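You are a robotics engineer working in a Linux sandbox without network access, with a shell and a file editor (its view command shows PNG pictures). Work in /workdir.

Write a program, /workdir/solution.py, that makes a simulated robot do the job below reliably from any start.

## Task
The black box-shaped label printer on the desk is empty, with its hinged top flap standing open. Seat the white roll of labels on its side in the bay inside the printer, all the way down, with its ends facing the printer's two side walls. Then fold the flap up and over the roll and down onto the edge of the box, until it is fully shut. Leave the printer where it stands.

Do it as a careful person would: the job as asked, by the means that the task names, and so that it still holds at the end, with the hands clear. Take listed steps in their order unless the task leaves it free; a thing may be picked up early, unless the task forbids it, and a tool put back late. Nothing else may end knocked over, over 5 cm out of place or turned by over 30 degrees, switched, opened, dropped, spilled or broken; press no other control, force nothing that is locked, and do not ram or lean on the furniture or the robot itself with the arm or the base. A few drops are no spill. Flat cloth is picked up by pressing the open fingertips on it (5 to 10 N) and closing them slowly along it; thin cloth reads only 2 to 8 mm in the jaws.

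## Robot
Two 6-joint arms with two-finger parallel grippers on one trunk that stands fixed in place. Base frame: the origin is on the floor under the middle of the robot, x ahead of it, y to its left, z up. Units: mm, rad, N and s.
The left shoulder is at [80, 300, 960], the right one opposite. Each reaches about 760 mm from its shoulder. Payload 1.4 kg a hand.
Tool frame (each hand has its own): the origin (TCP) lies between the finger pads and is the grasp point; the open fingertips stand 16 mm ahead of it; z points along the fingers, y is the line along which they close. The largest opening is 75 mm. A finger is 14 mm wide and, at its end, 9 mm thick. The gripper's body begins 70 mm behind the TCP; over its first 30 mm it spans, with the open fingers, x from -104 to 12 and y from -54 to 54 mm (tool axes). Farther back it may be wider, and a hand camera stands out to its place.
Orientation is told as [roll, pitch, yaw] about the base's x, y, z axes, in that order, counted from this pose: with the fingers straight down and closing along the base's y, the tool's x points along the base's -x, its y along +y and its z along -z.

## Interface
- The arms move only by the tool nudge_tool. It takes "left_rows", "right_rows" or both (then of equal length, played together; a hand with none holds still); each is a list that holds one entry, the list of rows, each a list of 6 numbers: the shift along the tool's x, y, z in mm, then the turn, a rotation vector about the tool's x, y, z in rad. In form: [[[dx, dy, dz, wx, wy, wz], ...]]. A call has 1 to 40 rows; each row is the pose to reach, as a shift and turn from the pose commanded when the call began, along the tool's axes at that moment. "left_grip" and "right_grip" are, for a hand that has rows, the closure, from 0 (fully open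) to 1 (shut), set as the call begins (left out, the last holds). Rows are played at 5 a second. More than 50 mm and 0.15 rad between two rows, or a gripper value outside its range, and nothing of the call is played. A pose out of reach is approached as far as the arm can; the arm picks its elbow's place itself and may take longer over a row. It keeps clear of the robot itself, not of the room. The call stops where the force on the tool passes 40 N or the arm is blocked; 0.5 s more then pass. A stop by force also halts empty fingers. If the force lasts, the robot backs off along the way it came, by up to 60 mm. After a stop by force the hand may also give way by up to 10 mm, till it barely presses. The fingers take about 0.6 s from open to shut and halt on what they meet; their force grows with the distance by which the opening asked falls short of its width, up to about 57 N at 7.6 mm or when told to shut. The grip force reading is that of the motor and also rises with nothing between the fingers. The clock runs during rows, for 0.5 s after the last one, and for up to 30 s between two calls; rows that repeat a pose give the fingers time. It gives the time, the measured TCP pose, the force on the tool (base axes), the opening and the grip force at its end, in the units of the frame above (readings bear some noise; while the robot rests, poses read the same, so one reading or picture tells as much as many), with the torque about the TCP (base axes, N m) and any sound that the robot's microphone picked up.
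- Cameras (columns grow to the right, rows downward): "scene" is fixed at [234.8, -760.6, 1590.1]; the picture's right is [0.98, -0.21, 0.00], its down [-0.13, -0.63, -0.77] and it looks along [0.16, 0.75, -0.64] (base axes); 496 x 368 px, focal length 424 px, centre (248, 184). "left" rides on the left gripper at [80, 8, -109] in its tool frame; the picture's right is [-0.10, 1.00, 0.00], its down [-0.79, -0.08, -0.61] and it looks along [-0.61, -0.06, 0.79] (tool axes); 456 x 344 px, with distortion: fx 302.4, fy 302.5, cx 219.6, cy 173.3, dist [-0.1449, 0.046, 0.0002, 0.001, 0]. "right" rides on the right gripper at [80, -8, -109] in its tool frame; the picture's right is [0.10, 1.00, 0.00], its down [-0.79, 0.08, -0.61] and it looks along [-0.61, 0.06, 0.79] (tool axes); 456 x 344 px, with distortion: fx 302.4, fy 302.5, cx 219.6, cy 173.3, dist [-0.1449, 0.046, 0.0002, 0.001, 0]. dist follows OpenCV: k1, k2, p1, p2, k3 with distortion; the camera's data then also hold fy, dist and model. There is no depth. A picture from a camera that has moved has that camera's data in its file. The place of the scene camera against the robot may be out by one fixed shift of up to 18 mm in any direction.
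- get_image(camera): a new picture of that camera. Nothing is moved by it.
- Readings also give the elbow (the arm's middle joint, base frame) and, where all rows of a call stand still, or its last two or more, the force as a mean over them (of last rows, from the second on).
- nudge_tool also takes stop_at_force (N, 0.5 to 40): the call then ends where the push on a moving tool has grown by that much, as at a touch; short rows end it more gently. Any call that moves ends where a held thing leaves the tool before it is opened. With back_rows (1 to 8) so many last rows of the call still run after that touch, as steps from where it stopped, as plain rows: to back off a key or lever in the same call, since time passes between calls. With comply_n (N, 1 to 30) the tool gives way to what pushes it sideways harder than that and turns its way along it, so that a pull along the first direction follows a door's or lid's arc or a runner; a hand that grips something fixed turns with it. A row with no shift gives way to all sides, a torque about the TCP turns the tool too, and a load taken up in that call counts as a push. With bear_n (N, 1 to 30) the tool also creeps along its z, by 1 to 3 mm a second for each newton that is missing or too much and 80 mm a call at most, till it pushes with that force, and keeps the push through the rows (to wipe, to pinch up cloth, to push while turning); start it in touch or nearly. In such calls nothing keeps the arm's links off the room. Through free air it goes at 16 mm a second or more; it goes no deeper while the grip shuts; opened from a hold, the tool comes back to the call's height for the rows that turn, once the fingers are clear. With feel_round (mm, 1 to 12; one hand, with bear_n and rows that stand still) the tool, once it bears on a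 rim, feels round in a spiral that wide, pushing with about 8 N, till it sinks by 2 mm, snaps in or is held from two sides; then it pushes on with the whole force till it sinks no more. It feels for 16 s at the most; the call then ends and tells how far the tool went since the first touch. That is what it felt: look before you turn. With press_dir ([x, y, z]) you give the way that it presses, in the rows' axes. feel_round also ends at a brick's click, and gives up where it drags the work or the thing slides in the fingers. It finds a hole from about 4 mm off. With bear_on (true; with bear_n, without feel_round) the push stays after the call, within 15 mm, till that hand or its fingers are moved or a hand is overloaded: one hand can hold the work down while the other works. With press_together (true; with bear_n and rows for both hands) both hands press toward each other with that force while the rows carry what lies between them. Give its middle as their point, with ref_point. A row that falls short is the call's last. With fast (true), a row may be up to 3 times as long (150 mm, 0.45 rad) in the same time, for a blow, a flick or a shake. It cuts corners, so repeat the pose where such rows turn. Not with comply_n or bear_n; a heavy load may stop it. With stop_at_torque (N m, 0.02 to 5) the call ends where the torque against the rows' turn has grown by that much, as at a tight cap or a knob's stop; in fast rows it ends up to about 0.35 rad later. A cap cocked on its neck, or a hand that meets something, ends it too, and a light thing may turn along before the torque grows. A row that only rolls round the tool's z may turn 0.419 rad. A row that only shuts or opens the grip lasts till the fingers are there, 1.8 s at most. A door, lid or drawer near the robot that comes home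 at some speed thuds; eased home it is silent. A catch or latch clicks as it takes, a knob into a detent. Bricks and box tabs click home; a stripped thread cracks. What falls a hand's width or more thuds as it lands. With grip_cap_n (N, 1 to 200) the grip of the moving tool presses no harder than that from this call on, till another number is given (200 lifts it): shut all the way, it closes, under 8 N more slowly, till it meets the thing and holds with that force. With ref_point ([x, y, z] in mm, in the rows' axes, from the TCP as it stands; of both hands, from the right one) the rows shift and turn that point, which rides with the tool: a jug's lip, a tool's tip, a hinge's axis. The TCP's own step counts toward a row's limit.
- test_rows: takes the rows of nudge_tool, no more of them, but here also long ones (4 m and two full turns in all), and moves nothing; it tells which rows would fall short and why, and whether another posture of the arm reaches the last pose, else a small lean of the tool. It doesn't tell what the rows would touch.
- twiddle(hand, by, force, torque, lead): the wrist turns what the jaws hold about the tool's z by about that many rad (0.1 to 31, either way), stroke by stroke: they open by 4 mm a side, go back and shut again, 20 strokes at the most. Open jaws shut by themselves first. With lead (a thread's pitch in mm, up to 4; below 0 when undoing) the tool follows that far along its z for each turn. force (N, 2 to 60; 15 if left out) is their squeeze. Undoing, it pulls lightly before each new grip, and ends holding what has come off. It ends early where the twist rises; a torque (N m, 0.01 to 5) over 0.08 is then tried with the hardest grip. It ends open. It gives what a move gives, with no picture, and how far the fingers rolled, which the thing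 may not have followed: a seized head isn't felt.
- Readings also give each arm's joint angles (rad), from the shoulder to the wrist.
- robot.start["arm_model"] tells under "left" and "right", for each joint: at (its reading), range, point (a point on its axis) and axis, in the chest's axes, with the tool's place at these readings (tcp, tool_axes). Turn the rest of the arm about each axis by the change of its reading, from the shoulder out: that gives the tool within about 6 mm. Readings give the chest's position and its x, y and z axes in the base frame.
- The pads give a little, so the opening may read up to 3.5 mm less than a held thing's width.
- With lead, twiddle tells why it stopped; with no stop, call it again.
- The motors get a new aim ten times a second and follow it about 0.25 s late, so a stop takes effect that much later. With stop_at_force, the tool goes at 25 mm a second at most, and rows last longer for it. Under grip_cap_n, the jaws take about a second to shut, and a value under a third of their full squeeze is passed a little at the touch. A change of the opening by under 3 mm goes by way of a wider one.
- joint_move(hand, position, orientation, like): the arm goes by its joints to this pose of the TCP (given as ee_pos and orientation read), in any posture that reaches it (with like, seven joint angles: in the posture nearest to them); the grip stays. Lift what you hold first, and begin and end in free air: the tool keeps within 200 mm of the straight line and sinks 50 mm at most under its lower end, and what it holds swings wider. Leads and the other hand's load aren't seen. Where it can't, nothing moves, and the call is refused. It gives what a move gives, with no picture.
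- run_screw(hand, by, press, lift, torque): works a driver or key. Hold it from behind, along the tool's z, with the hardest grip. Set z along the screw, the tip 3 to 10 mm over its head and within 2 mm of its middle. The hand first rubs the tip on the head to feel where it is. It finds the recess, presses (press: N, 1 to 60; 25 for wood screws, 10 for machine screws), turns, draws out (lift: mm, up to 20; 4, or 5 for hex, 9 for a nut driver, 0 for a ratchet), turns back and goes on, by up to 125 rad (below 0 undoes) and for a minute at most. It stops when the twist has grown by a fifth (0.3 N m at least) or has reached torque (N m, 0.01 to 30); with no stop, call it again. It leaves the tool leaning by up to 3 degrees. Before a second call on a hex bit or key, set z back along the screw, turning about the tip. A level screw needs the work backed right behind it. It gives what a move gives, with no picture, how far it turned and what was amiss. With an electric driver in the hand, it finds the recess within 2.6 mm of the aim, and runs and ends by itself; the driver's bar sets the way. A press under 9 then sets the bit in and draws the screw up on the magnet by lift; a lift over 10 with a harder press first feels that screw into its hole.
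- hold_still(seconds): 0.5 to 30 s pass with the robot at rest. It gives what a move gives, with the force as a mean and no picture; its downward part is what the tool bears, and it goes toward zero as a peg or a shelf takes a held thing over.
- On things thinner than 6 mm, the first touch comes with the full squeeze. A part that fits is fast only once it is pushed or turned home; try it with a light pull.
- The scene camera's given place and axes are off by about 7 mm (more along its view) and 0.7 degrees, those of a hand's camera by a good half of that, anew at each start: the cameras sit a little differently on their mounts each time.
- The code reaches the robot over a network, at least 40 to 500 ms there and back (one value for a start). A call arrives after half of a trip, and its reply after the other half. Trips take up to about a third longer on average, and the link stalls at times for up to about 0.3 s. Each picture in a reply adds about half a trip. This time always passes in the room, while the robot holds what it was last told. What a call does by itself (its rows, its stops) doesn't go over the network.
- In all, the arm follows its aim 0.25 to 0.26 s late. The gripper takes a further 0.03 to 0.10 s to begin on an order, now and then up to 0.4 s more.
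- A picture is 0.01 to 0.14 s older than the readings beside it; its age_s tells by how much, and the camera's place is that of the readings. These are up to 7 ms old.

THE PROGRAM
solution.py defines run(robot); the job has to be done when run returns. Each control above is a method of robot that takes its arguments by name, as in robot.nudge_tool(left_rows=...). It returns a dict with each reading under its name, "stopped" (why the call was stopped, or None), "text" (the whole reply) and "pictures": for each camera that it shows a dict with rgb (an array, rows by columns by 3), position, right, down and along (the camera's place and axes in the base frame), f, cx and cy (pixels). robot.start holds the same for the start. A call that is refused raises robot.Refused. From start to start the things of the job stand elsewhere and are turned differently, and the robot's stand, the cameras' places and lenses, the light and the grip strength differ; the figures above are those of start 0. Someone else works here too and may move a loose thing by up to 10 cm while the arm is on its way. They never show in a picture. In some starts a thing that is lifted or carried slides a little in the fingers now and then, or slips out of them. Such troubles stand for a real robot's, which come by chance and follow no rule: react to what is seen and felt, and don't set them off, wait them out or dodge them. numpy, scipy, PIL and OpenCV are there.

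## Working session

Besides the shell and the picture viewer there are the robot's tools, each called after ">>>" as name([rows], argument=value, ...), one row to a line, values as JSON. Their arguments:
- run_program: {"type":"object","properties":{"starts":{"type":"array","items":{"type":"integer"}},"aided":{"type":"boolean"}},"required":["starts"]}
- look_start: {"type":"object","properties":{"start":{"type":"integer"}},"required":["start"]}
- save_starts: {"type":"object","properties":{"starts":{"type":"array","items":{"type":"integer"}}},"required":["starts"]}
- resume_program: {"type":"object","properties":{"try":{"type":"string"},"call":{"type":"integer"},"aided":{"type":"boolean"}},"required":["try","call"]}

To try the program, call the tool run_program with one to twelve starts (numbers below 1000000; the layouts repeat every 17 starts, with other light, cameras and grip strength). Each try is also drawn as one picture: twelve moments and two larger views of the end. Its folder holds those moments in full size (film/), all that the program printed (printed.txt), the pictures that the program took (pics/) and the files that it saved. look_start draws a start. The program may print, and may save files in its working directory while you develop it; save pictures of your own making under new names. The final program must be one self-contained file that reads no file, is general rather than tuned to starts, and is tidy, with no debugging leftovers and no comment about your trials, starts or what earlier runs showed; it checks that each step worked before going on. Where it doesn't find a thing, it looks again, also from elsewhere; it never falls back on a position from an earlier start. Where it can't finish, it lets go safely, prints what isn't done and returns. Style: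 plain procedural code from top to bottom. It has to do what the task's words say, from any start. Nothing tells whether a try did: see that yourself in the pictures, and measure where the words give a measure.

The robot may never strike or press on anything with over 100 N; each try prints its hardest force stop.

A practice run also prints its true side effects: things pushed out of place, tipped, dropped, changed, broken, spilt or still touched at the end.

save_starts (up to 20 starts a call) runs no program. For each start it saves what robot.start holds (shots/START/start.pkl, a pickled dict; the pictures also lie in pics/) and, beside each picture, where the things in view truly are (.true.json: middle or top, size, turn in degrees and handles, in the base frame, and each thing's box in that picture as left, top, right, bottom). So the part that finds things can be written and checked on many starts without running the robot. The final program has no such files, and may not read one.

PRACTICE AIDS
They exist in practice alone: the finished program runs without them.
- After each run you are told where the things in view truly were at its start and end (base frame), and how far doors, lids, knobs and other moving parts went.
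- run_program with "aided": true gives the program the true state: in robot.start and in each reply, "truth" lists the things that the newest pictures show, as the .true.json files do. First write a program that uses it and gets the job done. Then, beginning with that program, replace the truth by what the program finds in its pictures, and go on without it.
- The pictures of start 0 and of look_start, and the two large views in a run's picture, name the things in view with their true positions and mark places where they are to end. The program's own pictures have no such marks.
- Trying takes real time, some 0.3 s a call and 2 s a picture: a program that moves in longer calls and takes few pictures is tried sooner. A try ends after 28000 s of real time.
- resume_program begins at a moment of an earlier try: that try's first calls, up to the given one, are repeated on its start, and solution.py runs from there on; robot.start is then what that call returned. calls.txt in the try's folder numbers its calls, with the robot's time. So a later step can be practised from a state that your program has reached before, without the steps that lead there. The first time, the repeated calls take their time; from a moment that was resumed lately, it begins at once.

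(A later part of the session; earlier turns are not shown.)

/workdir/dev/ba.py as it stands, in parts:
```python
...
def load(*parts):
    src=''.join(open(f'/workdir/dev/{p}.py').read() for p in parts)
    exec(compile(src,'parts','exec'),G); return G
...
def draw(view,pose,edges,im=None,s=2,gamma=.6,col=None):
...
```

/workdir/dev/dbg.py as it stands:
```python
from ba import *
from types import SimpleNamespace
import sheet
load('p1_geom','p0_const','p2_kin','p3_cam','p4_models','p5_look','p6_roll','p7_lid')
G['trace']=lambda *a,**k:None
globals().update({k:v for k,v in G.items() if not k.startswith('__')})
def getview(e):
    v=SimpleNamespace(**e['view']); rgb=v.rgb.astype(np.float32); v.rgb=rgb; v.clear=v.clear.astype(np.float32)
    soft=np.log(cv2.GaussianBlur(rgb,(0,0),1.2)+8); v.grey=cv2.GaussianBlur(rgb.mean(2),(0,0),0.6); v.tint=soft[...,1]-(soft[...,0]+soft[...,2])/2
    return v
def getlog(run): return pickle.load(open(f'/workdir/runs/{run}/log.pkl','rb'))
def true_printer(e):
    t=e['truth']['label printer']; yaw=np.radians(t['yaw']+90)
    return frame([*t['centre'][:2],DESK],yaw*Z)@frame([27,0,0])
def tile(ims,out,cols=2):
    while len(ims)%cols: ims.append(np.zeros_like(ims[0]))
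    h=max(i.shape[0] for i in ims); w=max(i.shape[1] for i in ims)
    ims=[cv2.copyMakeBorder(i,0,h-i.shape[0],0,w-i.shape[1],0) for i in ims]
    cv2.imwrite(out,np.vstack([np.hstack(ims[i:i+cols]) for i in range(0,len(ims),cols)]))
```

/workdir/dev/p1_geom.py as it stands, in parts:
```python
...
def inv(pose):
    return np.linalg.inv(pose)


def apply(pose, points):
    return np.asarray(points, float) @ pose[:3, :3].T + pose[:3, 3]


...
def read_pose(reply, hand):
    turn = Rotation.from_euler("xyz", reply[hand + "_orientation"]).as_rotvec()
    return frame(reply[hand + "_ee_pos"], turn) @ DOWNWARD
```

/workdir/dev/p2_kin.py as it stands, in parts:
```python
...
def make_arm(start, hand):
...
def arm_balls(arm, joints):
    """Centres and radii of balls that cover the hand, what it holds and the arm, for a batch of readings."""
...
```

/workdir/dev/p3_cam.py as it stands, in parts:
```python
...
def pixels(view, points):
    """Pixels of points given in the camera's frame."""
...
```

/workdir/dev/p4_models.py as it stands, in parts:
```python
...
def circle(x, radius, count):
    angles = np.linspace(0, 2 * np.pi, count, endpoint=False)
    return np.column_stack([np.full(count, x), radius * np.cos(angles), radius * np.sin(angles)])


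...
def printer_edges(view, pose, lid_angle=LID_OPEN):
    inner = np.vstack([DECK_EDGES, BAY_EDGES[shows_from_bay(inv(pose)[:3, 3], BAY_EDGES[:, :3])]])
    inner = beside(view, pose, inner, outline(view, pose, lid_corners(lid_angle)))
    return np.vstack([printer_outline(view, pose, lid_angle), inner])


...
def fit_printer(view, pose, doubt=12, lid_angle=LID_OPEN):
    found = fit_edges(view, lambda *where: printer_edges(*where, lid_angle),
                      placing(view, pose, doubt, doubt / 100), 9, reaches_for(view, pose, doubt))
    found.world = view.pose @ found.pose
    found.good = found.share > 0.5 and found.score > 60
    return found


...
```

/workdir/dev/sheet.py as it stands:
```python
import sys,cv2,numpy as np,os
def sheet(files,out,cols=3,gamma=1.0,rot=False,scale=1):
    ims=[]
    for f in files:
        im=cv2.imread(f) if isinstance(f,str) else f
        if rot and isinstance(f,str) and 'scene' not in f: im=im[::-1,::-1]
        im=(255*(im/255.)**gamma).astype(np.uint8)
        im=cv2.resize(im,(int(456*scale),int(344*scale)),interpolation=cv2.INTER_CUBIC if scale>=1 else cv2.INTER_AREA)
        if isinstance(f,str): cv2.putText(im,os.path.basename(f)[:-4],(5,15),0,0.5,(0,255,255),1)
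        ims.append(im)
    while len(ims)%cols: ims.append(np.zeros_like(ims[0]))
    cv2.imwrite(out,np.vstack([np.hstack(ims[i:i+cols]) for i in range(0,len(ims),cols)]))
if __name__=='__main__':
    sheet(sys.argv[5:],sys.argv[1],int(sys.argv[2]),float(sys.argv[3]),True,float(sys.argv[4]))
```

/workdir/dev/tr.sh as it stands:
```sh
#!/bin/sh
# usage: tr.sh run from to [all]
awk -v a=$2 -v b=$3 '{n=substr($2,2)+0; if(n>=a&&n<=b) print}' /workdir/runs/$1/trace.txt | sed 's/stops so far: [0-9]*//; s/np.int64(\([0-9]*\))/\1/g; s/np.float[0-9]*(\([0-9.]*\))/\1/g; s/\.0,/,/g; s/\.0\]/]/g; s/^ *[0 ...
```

View /tmp/o.png

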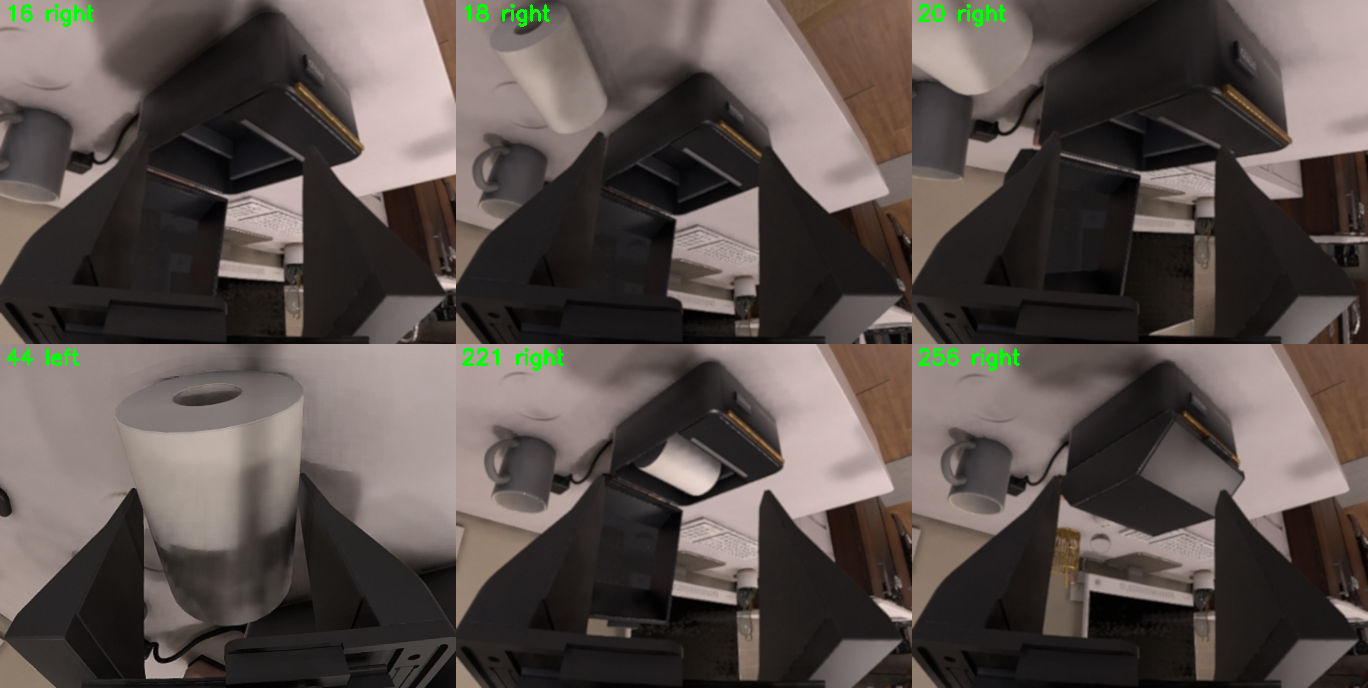

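```bash
cd /workdir; cat dev/ba.py; cat > /tmp/a.py <<'E'
import sys; sys.path.insert(0,'/workdir/dev')
from dbg import *
np.set_printoptions(precision=2,suppress=True,linewidth=200)
for run in ('012_start6','012_start0','012_start5'):
  L=getlog(run)
  for e in L:
    if e['held'] is not None and e['reply'][e['hand']+'_grip_width']>73:
        r=e['reply']; h=e['hand']; v=getview(e)
        T=v.pivot
        print(run,e['n'],h,T[:3,3],'z',T[:3,2],'x',T[:3,0],'F',r[h+'_wrist_force'],'T',r[h+'_torque'],np.array(r[h+'_joint angles']))
E
cd dev; python3 /tmp/a.py; grep 'held . fit' ../runs/012_start6/trace.txt | head -8
```

```text
import sys,pickle,glob; sys.path.insert(0,'/workdir/dev')
G={}
def load(*parts):
    src=''.join(open(f'/workdir/dev/{p}.py').read() for p in parts)
    exec(compile(src,'parts','exec'),G); return G
import numpy as np, cv2
np.set_printoptions(precision=2,suppress=True,linewidth=170)
def draw(view,pose,edges,im=None,s=2,gamma=.6,col=None):
    if im is None:
        im=(255*(view.rgb[:,:,::-1]/255.)**gamma).astype(np.uint8); im=cv2.resize(im,None,fx=s,fy=s,interpolation=cv2.INTER_CUBIC)
    uv,n,seen=G['in_picture'](view,pose,edges)
    if seen.sum()==0: return im
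    off,st=G['seek_edges'](view,uv[seen],n[seen],edges[seen,6],2,0)
    for p,o,w in zip(uv[seen],off,st):
        c=col or ((0,255,0) if w>.4 and abs(o)<1 else (0,0,255))
        cv2.circle(im,(int((p[0]+.5)*s),int((p[1]+.5)*s)),1 if s>1 else 0,c,-1)
    return im
def ba_step(items,theta,prior,theta0,reach=2,tint=0):
    """items: (view, edges_of(theta)(view,pose), place, x); returns theta update"""
    n=len(theta); H=np.diag(1/prior**2); b=(theta0-theta)/prior**2
    for view,mk,place,x in items:
        pose=place(x); E=mk(theta)(view,pose); uv,nr,seen=G['in_picture'](view,pose,E)
        if seen.sum()<12: continue
        off,st=G['seek_edges'](view,uv[seen],nr[seen],E[seen,6],reach,tint)
        def d(P): return 1e3*((G['pixels'](view,P)-uv)*nr).sum(1)[seen]
        Jx=np.array([d(G['apply'](place(x+e),E[:,:3])) for e in 1e-3*np.eye(len(x))]).T
        Jt=[]
        for e in 1e-3*np.eye(n):
            E2=mk(theta+e)(view,pose)
            Jt.append(d(G['apply'](pose,E2[:,:3])) if E2.shape==E.shape and np.abs(E2-E).max()<.1 else np.zeros(seen.sum()))
        Jt=np.array(Jt).T; w=st/(1+(off/(.4+.35*reach))**2)**2/2.5
        Hx=np.linalg.inv(Jx.T*w@Jx+np.eye(len(x))); C=Jt.T*w@Jx
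        H+=Jt.T*w@Jt-C@Hx@C.T; b+=Jt.T@(w*off)-C@Hx@(Jx.T@(w*off)-x)
    return theta+np.linalg.solve(H,b)
012_start6 44 left [565.37 -12.75 797.62] z [ 0.27 -0.17 -0.95] x [-0.57 -0.82 -0.02] F [1.9, -1.1, 10.0] T [1.1, 0.03, 0.26] [0.47 1.25 0.   0.63 0.97 1.54 1.44]
012_start6 61 left [559.46 -10.99 797.1 ] z [ 0.26 -0.16 -0.95] x [-0.57 -0.82 -0.01] F [-8.7, 5.2, 7.5] T [0.81, -0.09, 0.35] [0.47 1.22 0.   0.68 0.96 1.53 1.44]
012_start6 84 left [561.62 -11.73 798.65] z [ 0.26 -0.18 -0.95] x [-0.57 -0.82  0.  ] F [-7.6, 4.5, 11.2] T [1.21, 0.01, 0.52] [0.47 1.23 0.   0.68 0.95 1.52 1.44]
012_start6 113 left [569.74 -13.   799.14] z [ 0.28 -0.18 -0.94] x [-0.58 -0.82 -0.02] F [-4.5, 2.1, 8.3] T [1.02, -0.05, 0.05] [0.47 1.25 0.   0.63 0.95 1.53 1.43]
012_start6 151 left [568.12 -14.78 800.75] z [ 0.27 -0.19 -0.95] x [-0.57 -0.82  0.01] F [-0.9, -0.3, 8.5] T [1.09, 0.03, 0.14] [0.47 1.26 0.   0.6  0.98 1.51 1.45]
012_start6 179 left [576.86 -22.3  794.86] z [ 0.33 -0.22 -0.92] x [-0.56 -0.83 -0.  ] F [-1.9, 0.6, -1.4] T [-0.09, -0.05, 0.02] [0.47 1.22 0.   0.75 0.81 1.52 1.46]
012_start0 31 right [ 489.52 -307.47  785.18] z [ 0.01 -0.02 -1.  ] x [-0.17  0.99 -0.02] F [0.3, -0.7, 2.1] T [0.01, 0.04, 0.04] [-0.1   0.81  0.    1.46  0.85  1.59  1.29]
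012_start0 53 right [447.73 -99.52 786.26] z [ 0.  0. -1.] x [-0.86 -0.51 -0.  ] F [0.3, 0.9, 1.3] T [-0.02, 0.03, 0.04] [ 0.49  0.98  0.    1.13  1.    1.57 -0.06]
012_start0 74 right [ 449.68 -102.42  784.96] z [ 0.  0. -1.] x [-0.87 -0.5  -0.  ] F [-0.8, -0.8, 1.5] T [-0.03, 0.01, -0.02] [ 0.48  0.98  0.    1.14  1.    1.57 -0.06]
012_start0 117 left [ 454.14 -104.84  795.41] z [ 0.18 -0.26 -0.95] x [-0.86 -0.51 -0.02] F [-2.3, 0.8, 13.6] T [1.27, -0.55, 0.58] [0.7  1.12 0.   0.89 0.83 1.48 1.17]
012_start0 151 left [ 458.68 -106.29  796.58] z [ 0.19 -0.27 -0.94] x [-0.86 -0.5  -0.03] F [-0.4, 1.5, 8.5] T [0.9, -0.3, 0.0] [0.7  1.12 0.   0.88 0.81 1.48 1.16]
012_start5 35 right [ 448.74 -143.54  786.46] z [-0.01  0.01 -1.  ] x [-0.96  0.28  0.01] F [2.2, 2.0, 1.3] T [-0.08, 0.06, 0.05] [0.3  0.89 0.   1.33 0.96 1.55 0.52]
012_start5 55 left [402.25 -38.69 790.13] z [-0.  0. -1.] x [-0.49 -0.87 -0.  ] F [-0.4, 1.0, 2.1] T [-0.01, 0.06, -0.06] [0.69 0.94 0.   1.21 0.99 1.56 1.77]
  95.9 #44 held l fit=[sh 0.72 n 109] held=(-3.3 0.9 12.2 yaw -0.2 up -1.3)
 130.7 #61 held l fit=[sh 0.71 n 109] held=(-2.9 -0.6 12.0 yaw -0.1 up -1.0)
 174.8 #84 held l fit=[sh 0.73 n 114] held=(-2.4 -0.3 14.3 yaw 0.1 up -0.4)
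 230.4 #113 held l fit=[sh 0.41 n 123] held=(-8.1 -1.9 17.9 yaw -2.0 up -4.9)
 299.9 #151 held l fit=[sh 0.42 n 123] held=(-8.7 -1.5 19.9 yaw -1.3 up -3.1)
 359.8 #179 held l fit=[sh 0.71 n 108] held=(-6.4 -2.8 9.5 yaw -0.1 up 0.0)
 364.1 #182 held l fit=[sh 0.73 n 97] held=(-6.2 -0.2 8.7 yaw -0.2 up -0.0)
 371.3 #185 held l fit=[sh 0.86 n 97] held=(-6.1 -0.1 8.7 yaw -0.1 up -0.2)
```

```bash
cd /workdir; ls runs/012_start6/film runs/012_start0/film; cat > /tmp/a.py <<'E'
import sys; sys.path.insert(0,'/workdir/dev')
from dbg import *
L=getlog('012_start0')
S=pickle.load(open('/workdir/shots/0/start.pkl','rb'))
ims=[]
e=[e for e in L if e['n']==44][0]
v=getview(e)
arm=make_arm(S,'right'); arm.offsets=np.radians([-0.41,0.52,0,0.23,0.37,0.11,0.43])
q=np.array(e['reply']['right_joint angles'])
c,r=arm_balls(arm,q[None])
s=4
im=(255*(v.rgb[:,:,::-1]/255.)**.5).astype(np.uint8); im=cv2.resize(im,None,fx=s,fy=s,interpolation=cv2.INTER_CUBIC)
im2=im.copy()
P=apply(inv(v.pose),c[0])
for uv,d,rr in zip(pixels(v,P),P[:,2],r):
    cv2.circle(im2,(int((uv[0]+.5)*s),int((uv[1]+.5)*s)),int(rr*v.focal[0]/d*s),(0,255,0),1)
tile([im[560:1400,500:1150],im2[560:1400,500:1150]],'/tmp/o.png',2)
E
cd dev; python3 /tmp/a.py
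```

```text
runs/012_start0/film:
00_0s.png
01_22s.png
02_46s.png
03_88s.png
04_109s.png
05_143s.png
06_183s.png
07_215s.png
08_256s.png
09_344s.png
10_402s.png
11_456s.png

runs/012_start6/film:
00_0s.png
01_33s.png
02_62s.png
03_89s.png
04_121s.png
05_171s.png
06_210s.png
07_286s.png
08_364s.png
09_483s.png
10_539s.png
11_620s.png
```

View /tmp/o.png

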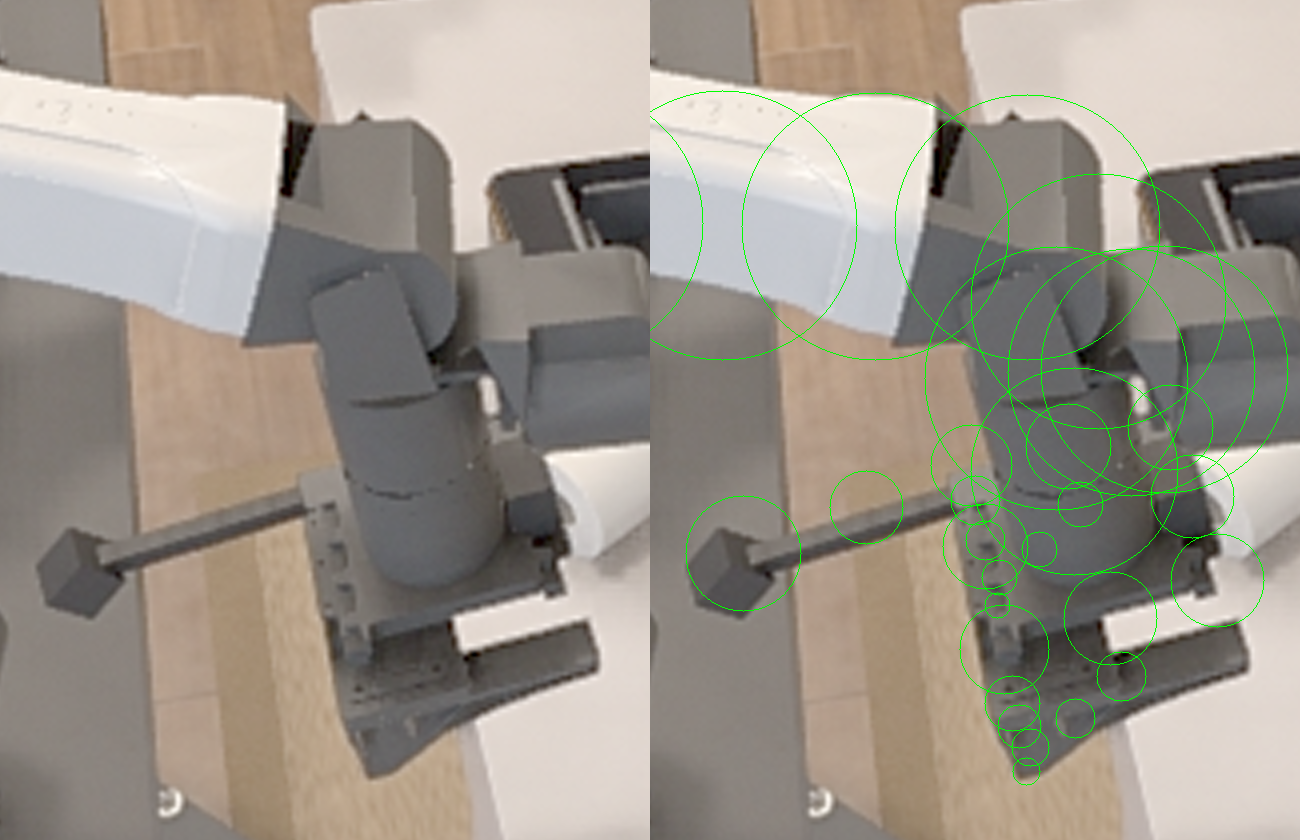

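```bash
cd /workdir; cat > /tmp/a.py <<'E'
import sys; sys.path.insert(0,'/workdir/dev')
from dbg import *
S=pickle.load(open('/workdir/shots/0/start.pkl','rb'))
ims=[]
def show(run,n,hand,s=6,R=55):
    e=[e for e in getlog(run) if e['n']==n][0]
    v=getview(e)
    T=read_pose(e['reply'],hand)
    im=(255*(v.rgb[:,:,::-1]/255.)**.5).astype(np.uint8); im=cv2.resize(im,None,fx=s,fy=s,interpolation=cv2.INTER_CUBIC)
    def px(p): 
        uv=pixels(v,apply(inv(v.pose)@T,np.array(p,float))); return (int((uv[0]+.5)*s),int((uv[1]+.5)*s))
    for sy in (-1,1):
        for p,c in (((0,42,16),(0,255,0)),((-104,54,-70),(0,0,255)),((-104,54,-50),(255,0,0)),((-104,37.5,-50),(255,255,0)),((12,54,-70),(0,255,255)),((-40,38,-33),(255,0,255))):
            cv2.circle(im,px(np.array(p)*[1,sy,1]),3,c,-1)
    c=px((-40,0,-50)); im=cv2.copyMakeBorder(im,400,400,400,400,0)
    ims.append(im[c[1]+400-R*s:c[1]+400+R*s,c[0]+400-R*s:c[0]+400+R*s])
show('012_start0',44,'right'); show('012_start0',44,'left',12,27)
tile(ims,'/tmp/o.png',2)
E
cd dev; python3 /tmp/a.py
```

```text
(no output)
```

View /tmp/o.png

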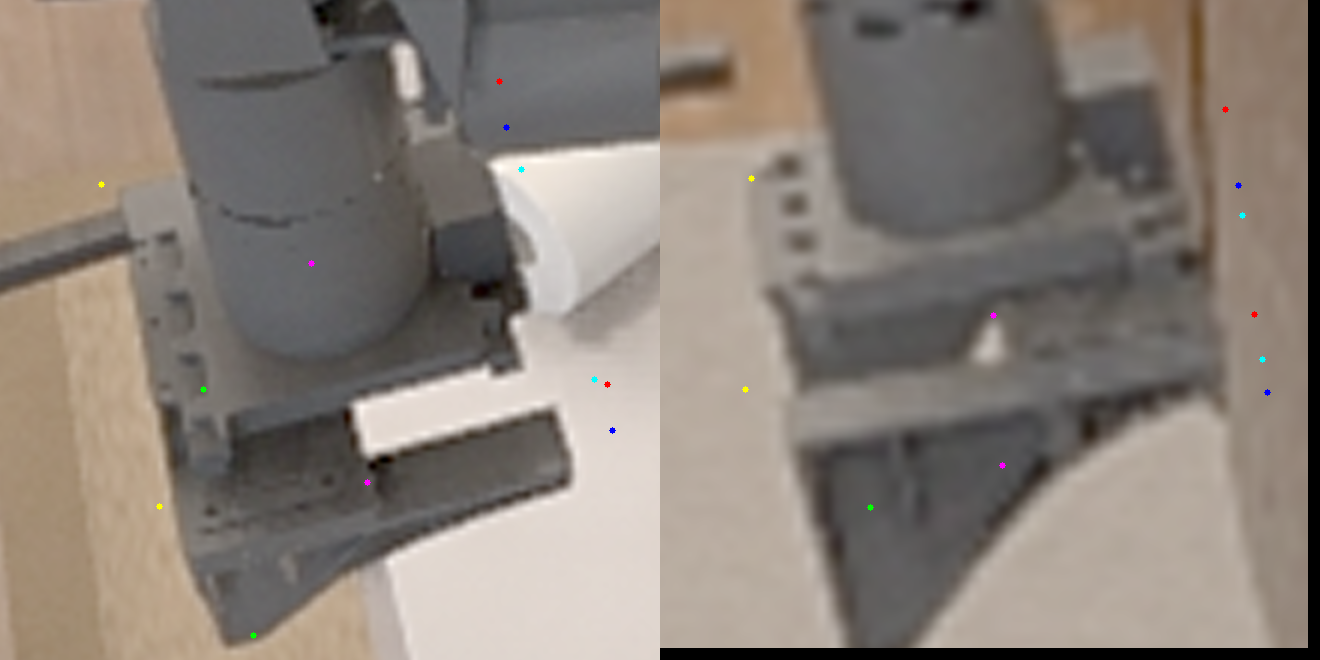

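```bash
cd /workdir; cat > /tmp/a.py <<'E'
import sys; sys.path.insert(0,'/workdir/dev')
from dbg import *
ims=[]
for run,n in (('012_start6',16),('012_start6',18),('012_start9',18)):
    e=[e for e in getlog(run) if e['n']==n][0]
    v=getview(e); P=e['printer']
    pose=inv(v.pose)@P
    ims.append(draw(v,pose,printer_edges(v,pose),s=1))
    f=fit_printer(v,P,30); print(f.share,f.score,f.x)
    ims.append(draw(v,f.pose,printer_edges(v,f.pose),s=1))
    for d in ((5,0.1),(8,0.15)):
        v.doubt=d; f=fit_printer(v,P,30); print(d,f.share,f.score,f.x)
    ims.append(draw(v,f.pose,printer_edges(v,f.pose),s=1))
tile(ims,'/tmp/o.png',3)
E
cd dev; python3 /tmp/a.py; grep -h 'mount r\|calibrate' ../runs/012_start{6,9}/trace.txt
```

```text
0.27954295172382426 112.935352496425 [ 0.78  0.1   1.48  0.54  2.48 -0.52 -0.42 -1.21  0.27]
(5, 0.1) 0.27887618057855856 113.50260549547333 [ 0.75  0.09  1.43  0.2   1.25 -0.39 -0.45 -1.17  0.32]
(8, 0.15) 0.2784802718754188 112.5060298376692 [ 0.35  0.13  1.02  0.09  0.82 -0.34 -0.46 -1.07  0.37]
0.2968106538115152 109.2263206026376 [ 0.23  0.05  0.63  0.56  1.49 -0.35 -0.07 -0.53  0.32]
(5, 0.1) 0.2908371745940625 107.90059177439718 [ 0.07  0.06  0.32  0.32  0.85 -0.32 -0.12 -0.58  0.38]
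(8, 0.15) 0.23226845559091333 90.35242922486529 [-0.71  0.23 -1.05  1.09  0.92 -1.11  0.09 -1.07  0.88]
0.2540814208125132 90.19890438844219 [ 0.05 -0.11  0.11 -3.    0.38  1.66 -0.46  0.47 -0.31]
(5, 0.1) 0.26413492946005995 92.71136024048104 [ 0.14 -0.1   0.29 -1.56  0.12  1.08 -0.38  0.45 -0.41]
(8, 0.15) 0.2642129274706486 92.73873754219767 [ 0.11 -0.13  0.22 -1.02  0.06  0.82 -0.3   0.37 -0.46]
  14.0 #8 mount r share=0.96 x=[-0.73 -0.92 1.37 0.20 -0.46 -0.56]
  19.4 #11 calibrate - printer=[590.24 178.73 -0.00] left=[0.02 0.06 -0.00 -0.43 -1.33 0.17 -0.12] right=[0.00 0.00 0.00 0.00 0.00 0.00 0.00]
  23.0 #13 calibrate - printer=[591.08 178.92 -0.00] left=[0.06 0.08 -0.00 -0.39 -1.60 0.38 -0.03] right=[0.00 0.00 0.00 0.00 0.00 0.00 0.00]
  16.8 #8 mount r share=0.92 x=[0.60 -0.15 -0.47 -0.40 -0.04 -0.56]
  24.3 #11 calibrate - printer=[578.71 135.31 0.00] left=[0.28 0.21 -0.00 0.13 1.31 2.73 -1.10] right=[0.00 0.00 0.00 0.00 0.00 0.00 0.00]
  28.5 #13 calibrate - printer=[579.24 135.44 0.00] left=[0.36 0.24 -0.00 0.07 1.35 2.93 -1.11] right=[0.00 0.00 0.00 0.00 0.00 0.00 0.00]
```

View /tmp/o.png

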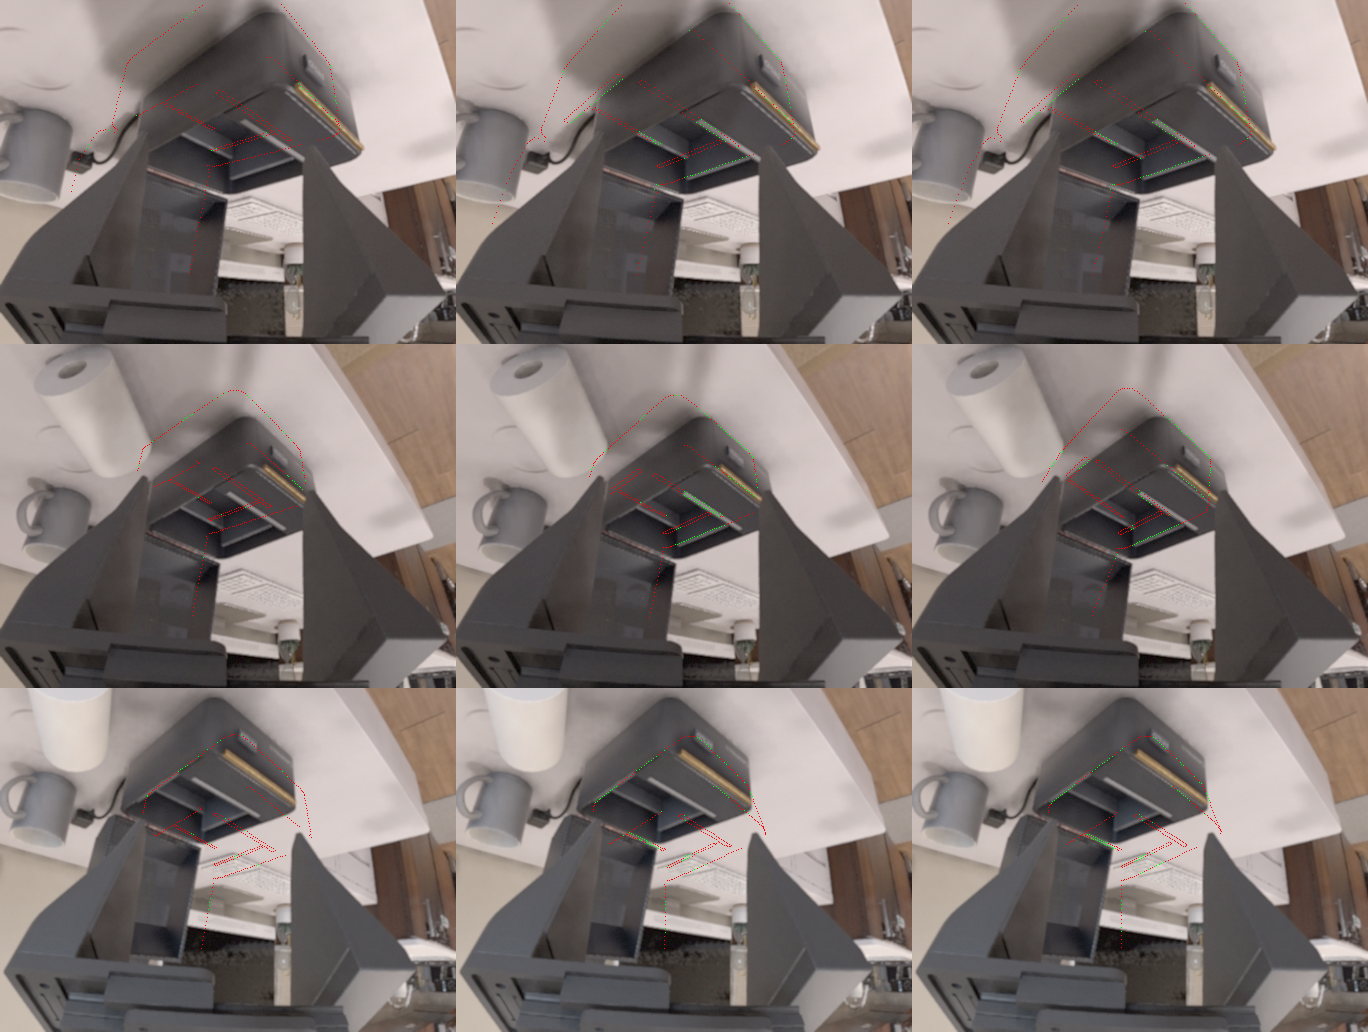

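```bash
cd /workdir; cat > /tmp/a.py <<'E'
import sys; sys.path.insert(0,'/workdir/dev')
from dbg import *
np.set_printoptions(precision=0,suppress=True,linewidth=200)
GL=pickle.load(open('/workdir/runs/012_start6/glides.pkl','rb'))
k=[0,1,3,4,5]; prev=None
f=lambda a:' '.join(f'{x:5.0f}' for x in 1000*a[k])
for n,h,held,t,way,aim,j,lags in GL:
    if 183<=n<=208:
        print(n,'want',f(t-prev),'|way',f(way/1000),'|aim-t',f(aim-t),'|err',f(j-t),'|lag',f(aim-j))
    prev=j
print(j)
S=pickle.load(open('/workdir/shots/6/start.pkl','rb')); print(S['arm_model']['left']['range'])
print([ (n,np.round(t,2).tolist()) for n,h,held,t,way,aim,j,lags in GL if n in(190,195,196,204,208)])
E
cd dev; python3 /tmp/a.py
```

```text
184 want  -304  -315   258   175    79 |way    -1    -1     1    -1    -1 |aim-t    -3   -21     2   -94   -50 |err     1    19   -12   -58   -35 |lag    -3   -41    14   -36   -15
186 want    -3    67   -64    88    34 |way    -1     1    -1     1     1 |aim-t    -3    34    -5   -10     8 |err    -3    22    24   -15    11 |lag     1    12   -29     5    -4
187 want     3   -22   -24    15   -11 |way     1    -1    -1     1    -1 |aim-t     5   -28   -19    -1   -54 |err     3     1    -8     6   -34 |lag     2   -28   -11    -7   -20
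188 want    -3    -1     8    -6    34 |way    -1     0     1    -1     1 |aim-t    -2   -28    -3   -91    11 |err    -1    -4     6   -67    15 |lag    -0   -24    -9   -24    -4
189 want     1     4    -6    67   -15 |way     1     0    -1     1    -1 |aim-t     3   -24   -14    -4   -34 |err     1    -4    -6    13   -22 |lag     2   -20    -9   -17   -12
191 want     4     8    -2    -6    22 |way     1     1     0    -1     1 |aim-t     2    21    -9   -95    17 |err    -2    16    11   -79    17 |lag     4     5   -19   -16     0
192 want     2   -16   -11    79   -17 |way     1    -1    -1     1    -1 |aim-t     2   -28   -11   -12   -21 |err    -1     7    -3     3    -6 |lag     3   -35    -8   -15   -15
193 want     1    -7     3    -3     6 |way     0    -1     1    -1     1 |aim-t     3   -32    -0   -96    19 |err     1    -0     4   -81    22 |lag     2   -32    -4   -15    -3
194 want    -1     0    -4    81   -22 |way    -1     0    -1     1    -1 |aim-t    -2   -32    -9   -14   -17 |err    -2    -3     2    -1    -4 |lag     0   -29   -11   -13   -14
196 want    -2    40    -8   -10    -1 |way    -1     1    -1    -1     0 |aim-t    -1    19   -10   -96   -14 |err     0    -0    -2   -84   -10 |lag    -1    19    -8   -12    -4
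198 want     0    -1   -36    37     1 |way     0     0    -1     1     0 |aim-t    -1    19   -10   -13    -4 |err    -0    20    -6    -4    -1 |lag    -0    -2    -3    -9    -3
199 want     2   -60    67    48    20 |way     1    -1     1     1     1 |aim-t     3   -32     1   -11    20 |err     1    -4    15    -6    20 |lag     2   -28   -14    -5    -0
200 want    -1     4   -15     6   -20 |way    -1     0    -1     1    -1 |aim-t    -1   -28   -11    -7   -21 |err    -2    -4     4     1   -13 |lag     1   -25   -15    -8    -8
201 want     2     4    -4    -1    13 |way     1     0    -1     0     1 |aim-t     3   -25   -13    -8    12 |err     1    -4     6    -4    15 |lag     2   -21   -19    -5    -3
202 want    -1     4    -6     4   -15 |way    -1     0    -1     1    -1 |aim-t    -1   -21   -17    -8   -18 |err     0    -4     3     3    -2 |lag    -1   -17   -20   -11   -16
204 want     2    45   -26     0     1 |way     1     1    -1     0     0 |aim-t     2    20   -18   -11   -16 |err    -1    16     5    -4    -5 |lag     3     4   -23    -7   -11
206 want     2    18    -3   -13     3 |way     1     1    -1    -1     1 |aim-t     2    10   -21   -94     3 |err     0    11   -15   -55     6 |lag     2    -0    -6   -39    -2
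207 want    -1    21    -2    54    -8 |way    -1     1    -1     1    -1 |aim-t    -1    10   -21   -10   -17 |err    -1     6    -1    -7    -4 |lag     0     5   -20    -3   -13
208 want     1     6    -5     7     3 |way     0     1    -1     1     1 |aim-t     0     7   -20    -6     4 |err    -1    -1     5    -8     5 |lag     1     8   -26     2    -1
[-0. -0.  0.  2.  1.  2. -0.]
[[-2.58309, 3.01942], [-1.53589, 2.05949], [0.0, 0.0], [0.03491, 3.05433], [-1.53589, 1.53589], [0.03491, 3.10669], [-2.05949, 2.05949]]
[(196, [0.17, 1.03, 0.0, 0.84, 1.13, 1.6, 1.73]), (204, [0.17, 1.03, 0.0, 0.84, 1.13, 1.61, 1.74]), (208, [0.17, 1.11, 0.0, 0.82, 1.12, 1.6, 1.74])]
```

```bash
cd /workdir; cat > /tmp/a.py <<'E'
import sys; sys.path.insert(0,'/workdir/dev')
from dbg import *
np.set_printoptions(precision=0,suppress=True,linewidth=200)
k=[0,1,3,4,5,6]
for run in ('012_start0','012_start5','012_start6','012_start9'):
    GL=pickle.load(open(f'/workdir/runs/{run}/glides.pkl','rb'))
    for hand in ('left','right'):
      for H in (False,True):
        R=[(way,aim-j,j-t) for n,h,held,t,way,aim,j,lags in GL if h==hand and held==H and np.abs(aim-j).max()<0.045]
        if len(R)<6: continue
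        W=np.array([r[0] for r in R]); Lg=1000*np.array([r[1] for r in R]); E=1000*np.array([r[2] for r in R])
        s=''
        for i in k:
            a=Lg[W[:,i]<0,i]; b=Lg[W[:,i]>0,i]
            s+=f' |{a.mean():4.0f}±{a.std():2.0f}{b.mean():4.0f}±{b.std():2.0f}' if len(a) and len(b) else ' |              '
        print(run[-6:],hand[0],int(H),f'{len(R):3d}',s,'err',np.median(np.abs(E),0)[k])
E
cd dev; python3 /tmp/a.py; sh tr.sh 012_start5 55 96 all | grep -v 'held l\|look' | cut -c1-170
```

```text
start0 l 0  26  |  -4± 2   4± 2 | -11± 7  12± 5 |  -3± 8   5± 5 |  -8± 7   2± 5 |  -3± 2   5± 2 |  -5± 3   6± 3 err [2. 6. 4. 7. 4. 3.]
start0 l 1   6  |               |               |  -6±10  18± 1 | -23±11   6± 0 | -23± 8   7± 0 |  -4± 0   3± 3 err [ 1. 13.  9. 10.  6.  5.]
start0 r 0  49  |  -2± 2   5± 2 | -12± 6   5± 6 |  -5± 5   7± 3 |  -6± 3   2± 4 |  -3± 2   6± 2 |  -3± 3   9± 2 err [1. 4. 4. 3. 1. 2.]
start0 r 1  21  |  -2± 1   3± 2 | -33± 3   5± 5 |  -8± 5   4± 7 |  -1± 8   7± 6 |  -2± 5   6± 2 |  -3± 3   5± 2 err [1. 3. 6. 5. 2. 3.]
start5 l 0  23  |  -4± 3   4± 2 |  -8± 6  14± 8 |  -9± 5   8± 6 |  -7±11   5± 4 |  -5± 3   1± 4 |  -6± 1   5± 3 err [2. 7. 8. 5. 3. 2.]
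start5 l 1  12  |  -3± 2   2± 1 | -29± 1   3± 6 | -19± 3  -1± 8 | -14± 6   1± 2 | -10± 5  -1± 2 |  -8± 1   5± 0 err [2. 2. 3. 4. 2. 1.]
start5 r 0  15  |  -3± 2   4± 1 |  -9± 6  14± 5 | -15± 8   5± 3 |  -8± 0   8± 5 |  -4± 2   3± 3 |  -3± 3   4± 2 err [1. 6. 4. 6. 3. 2.]
start5 r 1   7  |  -2± 1   3± 0 | -27± 0  11± 6 | -15± 5  -6± 7 |   4± 6  13± 4 |  -3± 3   5± 0 |  -3± 3   4± 0 err [1. 7. 6. 6. 2. 2.]
start6 l 0 111  |  -1± 2   4± 1 | -13± 7  12± 6 |  -5± 9   1±10 |  -4± 9   4± 8 |  -5± 3   4± 3 |  -3± 3   4± 3 err [ 1.  8.  6. 10.  2.  2.]
start6 l 1  38  |  -1± 1   3± 1 | -29± 9  24±14 | -11±10   3±13 | -22±12  -4±11 | -16±10  -1± 6 |  -1± 3   4± 3 err [ 1.  7.  6. 15.  6.  2.]
start6 r 0  18  |  -2± 2   2± 2 |  -8± 5  11± 4 |  -7± 6   3± 2 |  -4± 6   3± 4 |  -5± 3   4± 5 |  -4± 4   2± 0 err [2. 3. 3. 5. 2. 4.]
start9 l 0  18  |  -5± 2   3± 2 |  -8± 3  11± 3 |  -9± 5   6± 3 |               |  -6± 2   4± 2 |  -4± 3   1± 1 err [2. 2. 5. 4. 2. 2.]
start9 r 0  30  |  -3± 2   4± 1 |  -6± 5   9± 3 |  -5± 7   3± 3 |  -9± 8   4± 7 |  -4± 3   2± 4 |  -5± 4  -1± 4 err [2. 3. 3. 7. 4. 3.]
#56 play l (402.8 -38.2 789.4 yaw -119.1 up 0.0) F [0.26, -0.35, 2] w 68.9 lag [4, 12, 4, -3, 1, 2] 
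#57 play l (398.6 -34.7 807.0 yaw -119.2 up -0.3) F [0.1, -0.6, -4.2] w 68.9 lag [4, -31, -15, 5, 0, 3] 
#59 printer - fit=[sh 0.83 n 257 (485.2 186.3 748.6 yaw 1.1 up 0.0)]
#59 plan l plan=(0, array([0.14, 0.14, 0.14, 0.14]))
#59 carry l levels=[0, 0, 0, 1, 4, 5, 5, 5, 5, 5, 5, 5, 5, 5, 5] needed=12.64 gap=15.64
#60 play l (480.3 182.9 876.4 yaw -88.5 up -1.4) F [-4.6, 1.1, -2.9] w 68.9 lag [-6, 1, -23, -1, -15, -10] 
#61 bay l fit=[sh 0.75 n 127 (487.9 182.8 750.0 yaw 1.5 up -0.0)] rel=(-7.5 4.4 123.6 yaw -90.3 up -0.6)
#62 play l (485.0 179.1 851.2 yaw -88.3 up -1.3) F [-0.4, 1.4, -0.4] w 68.9 lag [1, -7, 4, -19, -15, 5] 
#63 play l (486.7 180.5 852.3 yaw -87.8 up -0.7) F [4.7, -1.5, -3.5] w 68.9 lag [-2, -28, -6, -7, -11, 2] 
#64 play l (486.5 179.0 855.5 yaw -88.2 up -1.0) F [0.2, 0.5, -5] w 68.9 lag [1, -26, -21, -1, -4, -7] 
#65 play l (487.9 179.2 857.8 yaw -88.0 up -0.5) F [0.1, 0.5, -3.4] w 68.9 lag [-2, -23, -16, -7, -9, -6] 
#66 bay l fit=[sh 0.61 n 119 (487.6 182.3 750.1 yaw 1.5 up -0.1)] rel=(0.2 1.1 104.9 yaw -89.9 up 0.3)
#67 play l (484.3 179.1 837.6 yaw -88.1 up -1.0) F [-0.9, 0.2, -0.4] w 68.9 lag [2, 0, -9, -10, -2, 5] 
#68 bay l fit=[sh 0.64 n 116 (486.9 181.1 749.1 yaw 1.4 up -0.1)] rel=(-2.7 2.4 85.9 yaw -89.7 up -0.4)
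#69 play l (486.2 177.0 823.3 yaw -88.4 up -0.7) F [-0.4, 0.6, -1.6] w 68.9 lag [3, 4, -6, -15, -11, -8] 
#70 play l (484.8 176.5 808.1 yaw -88.6 up -0.7) F [-1.4, 0.2, -0.3] w 68.9 lag [1, 0, -10, -16, -12, -9] 
#71 play l (485.0 177.4 805.6 yaw -88.6 up -0.7) F [-1.1, 1, -0.3] w 68.9 lag [-1, 0, -9, -25, -11, -5] 
#72 play l (486.9 176.5 806.2 yaw -88.8 up -0.4) F [-0.44, 0.31, 0.12] w 75.0 lag [-1, 0, -9, -17, -7, -1] 
#73 play l (491.7 174.5 845.2 yaw -88.9 up 0.3) F [0.5, 0.3, -1.9] w 75.0 lag [4, -16, -5, 5, -4, 7] 
#74 play l (480.0 173.8 886.3 yaw -88.8 up -0.0) F [0.3, -0.2, -1] w 75.0 lag [0, -12, -5, 5, -1, -1] 
#75 play l (438.5 201.7 914.2 yaw 164.2 up -8.9) F [-1.1, 2.2, -2.2] w 75.0 lag [3, -4, -11, 6, -2, -3] 
#76 printer - fit=[sh 0.82 n 261 (485.5 183.0 749.9 yaw 1.2 up 0.4)]
#76 inside - fit=[sh 0.97 n 92 wh 0.99 shown 1.00 (488.4 181.8 794.6 yaw 90.7 up -0.5)] rel=(3.2 -1.2 44.6 yaw 89.5 up -0.6)
#77 play l (535.0 182.7 1036.1 yaw 91.1 up -0.6) F [3.1, -2, 1.8] w 75.0 lag [-1, -13, 9, -11, -1, -4] 
#78 play l (602.4 184.1 973.6 yaw 91.3 up -0.2) F [-4, 1.2, 0.1] w 75.0 lag [-7, 13, -16, 1, -10, -7] 
#79 play l (506.4 183.7 968.8 yaw 91.6 up -0.9) F [4.5, -0.6, 0.5] w 75.0 lag [7, 0, 14, 6, -3, 5] 
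#80 play l (440.3 180.6 929.6 yaw 91.9 up -1.3) F [0.2, 0.6, 5.2] w 75.0 lag [0, 25, 15, 49, -24, 5] 
#81 play l (365.7 180.6 955.3 yaw 90.7 up 0.7) F [1.7, -1.1, -1.7] w 75.0 lag [1, -5, 6, 4, 4, 8] 
#82 play l (259.8 340.3 963.7 yaw -179.8 up -5.0) F [-1.9, -1.1, -2.4] w 75.0 lag [-4, 3, -7, 5, -7, -7] 
#83 play r (359.4 42.0 1006.8 yaw -130.2 up -25.5) F [-1.3, -2.9, -1.8] w 74.9 lag [4, 11, -14, 6, -7, -4] 
#84 lidfit - fits=[(42.5, 0.82, 0.99), (45, 0.74, 0.98), (45, 0.73, 0.98), (40, 0.7, 0.99), (47.5, 0.67, 0.91)]
#85 play r (259.9 -340.3 965.1 yaw -179.9 up -5.4) F [2.3, 0.5, 1.9] w 74.9 lag [-4, 6, 4, 1, 1, -2] 
#86 play l (523.8 187.8 975.3 yaw 164.8 up -27.5) F [0.8, 0.8, 1] w 75.0 lag [5, 6, 2, -9, 1, 5] 
#87 play l (523.7 187.6 973.0 yaw 164.7 up -27.5) F [0.42, 0.6, 0.56] w 0.0 lag [3, 6, -7, 0, 1, 5] 
#88 play l (431.6 183.5 894.9 yaw 164.5 up -9.0) F [-0.2, 1.2, 3.6] w 0.0 lag [4, 19, 4, 3, -6, 7]  heard: click
#89 play l (431.7 183.2 894.4 yaw 164.5 up -9.0) F [1.7, 0.7, 7.3] w 0.0 lag [2, 31, 25, -35, -14, 9] 
#90 play l (431.8 182.7 927.7 yaw 165.1 up -7.9) F [-0.4, -0.1, -2.4] w 0.0 lag [0, -11, -13, 11, -5, 6] 
#91 play l (432.0 181.6 930.1 yaw 165.1 up -7.9) F [-1.38, 0.41, -2.03] w 74.7 lag [0, -11, -4, 2, -2, 4] 
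#92 play l (258.3 338.3 962.4 yaw 179.7 up -5.3) F [2.5, -1.1, 0.8] w 74.7 lag [-8, -4, 3, 9, -5, -6] 
#93 play r (358.6 42.4 1009.0 yaw -130.2 up -26.1) F [-3.7, -4.4, -3.6] w 74.9 lag [6, 17, -22, 10, 0, -2] 
#94 lidfit - fits=[(0, 0.78, 0.97), (0, 0.76, 0.97), (2.5, 0.76, 0.97), (5, 0.71, 0.96), (10, 0.61, 0.9)]
#95 play r (260.0 -339.6 967.4 yaw -179.9 up -6.2) F [2, 0.1, 2.1] w 74.9 lag [-2, 0, 4, 5, 6, -1] 
```

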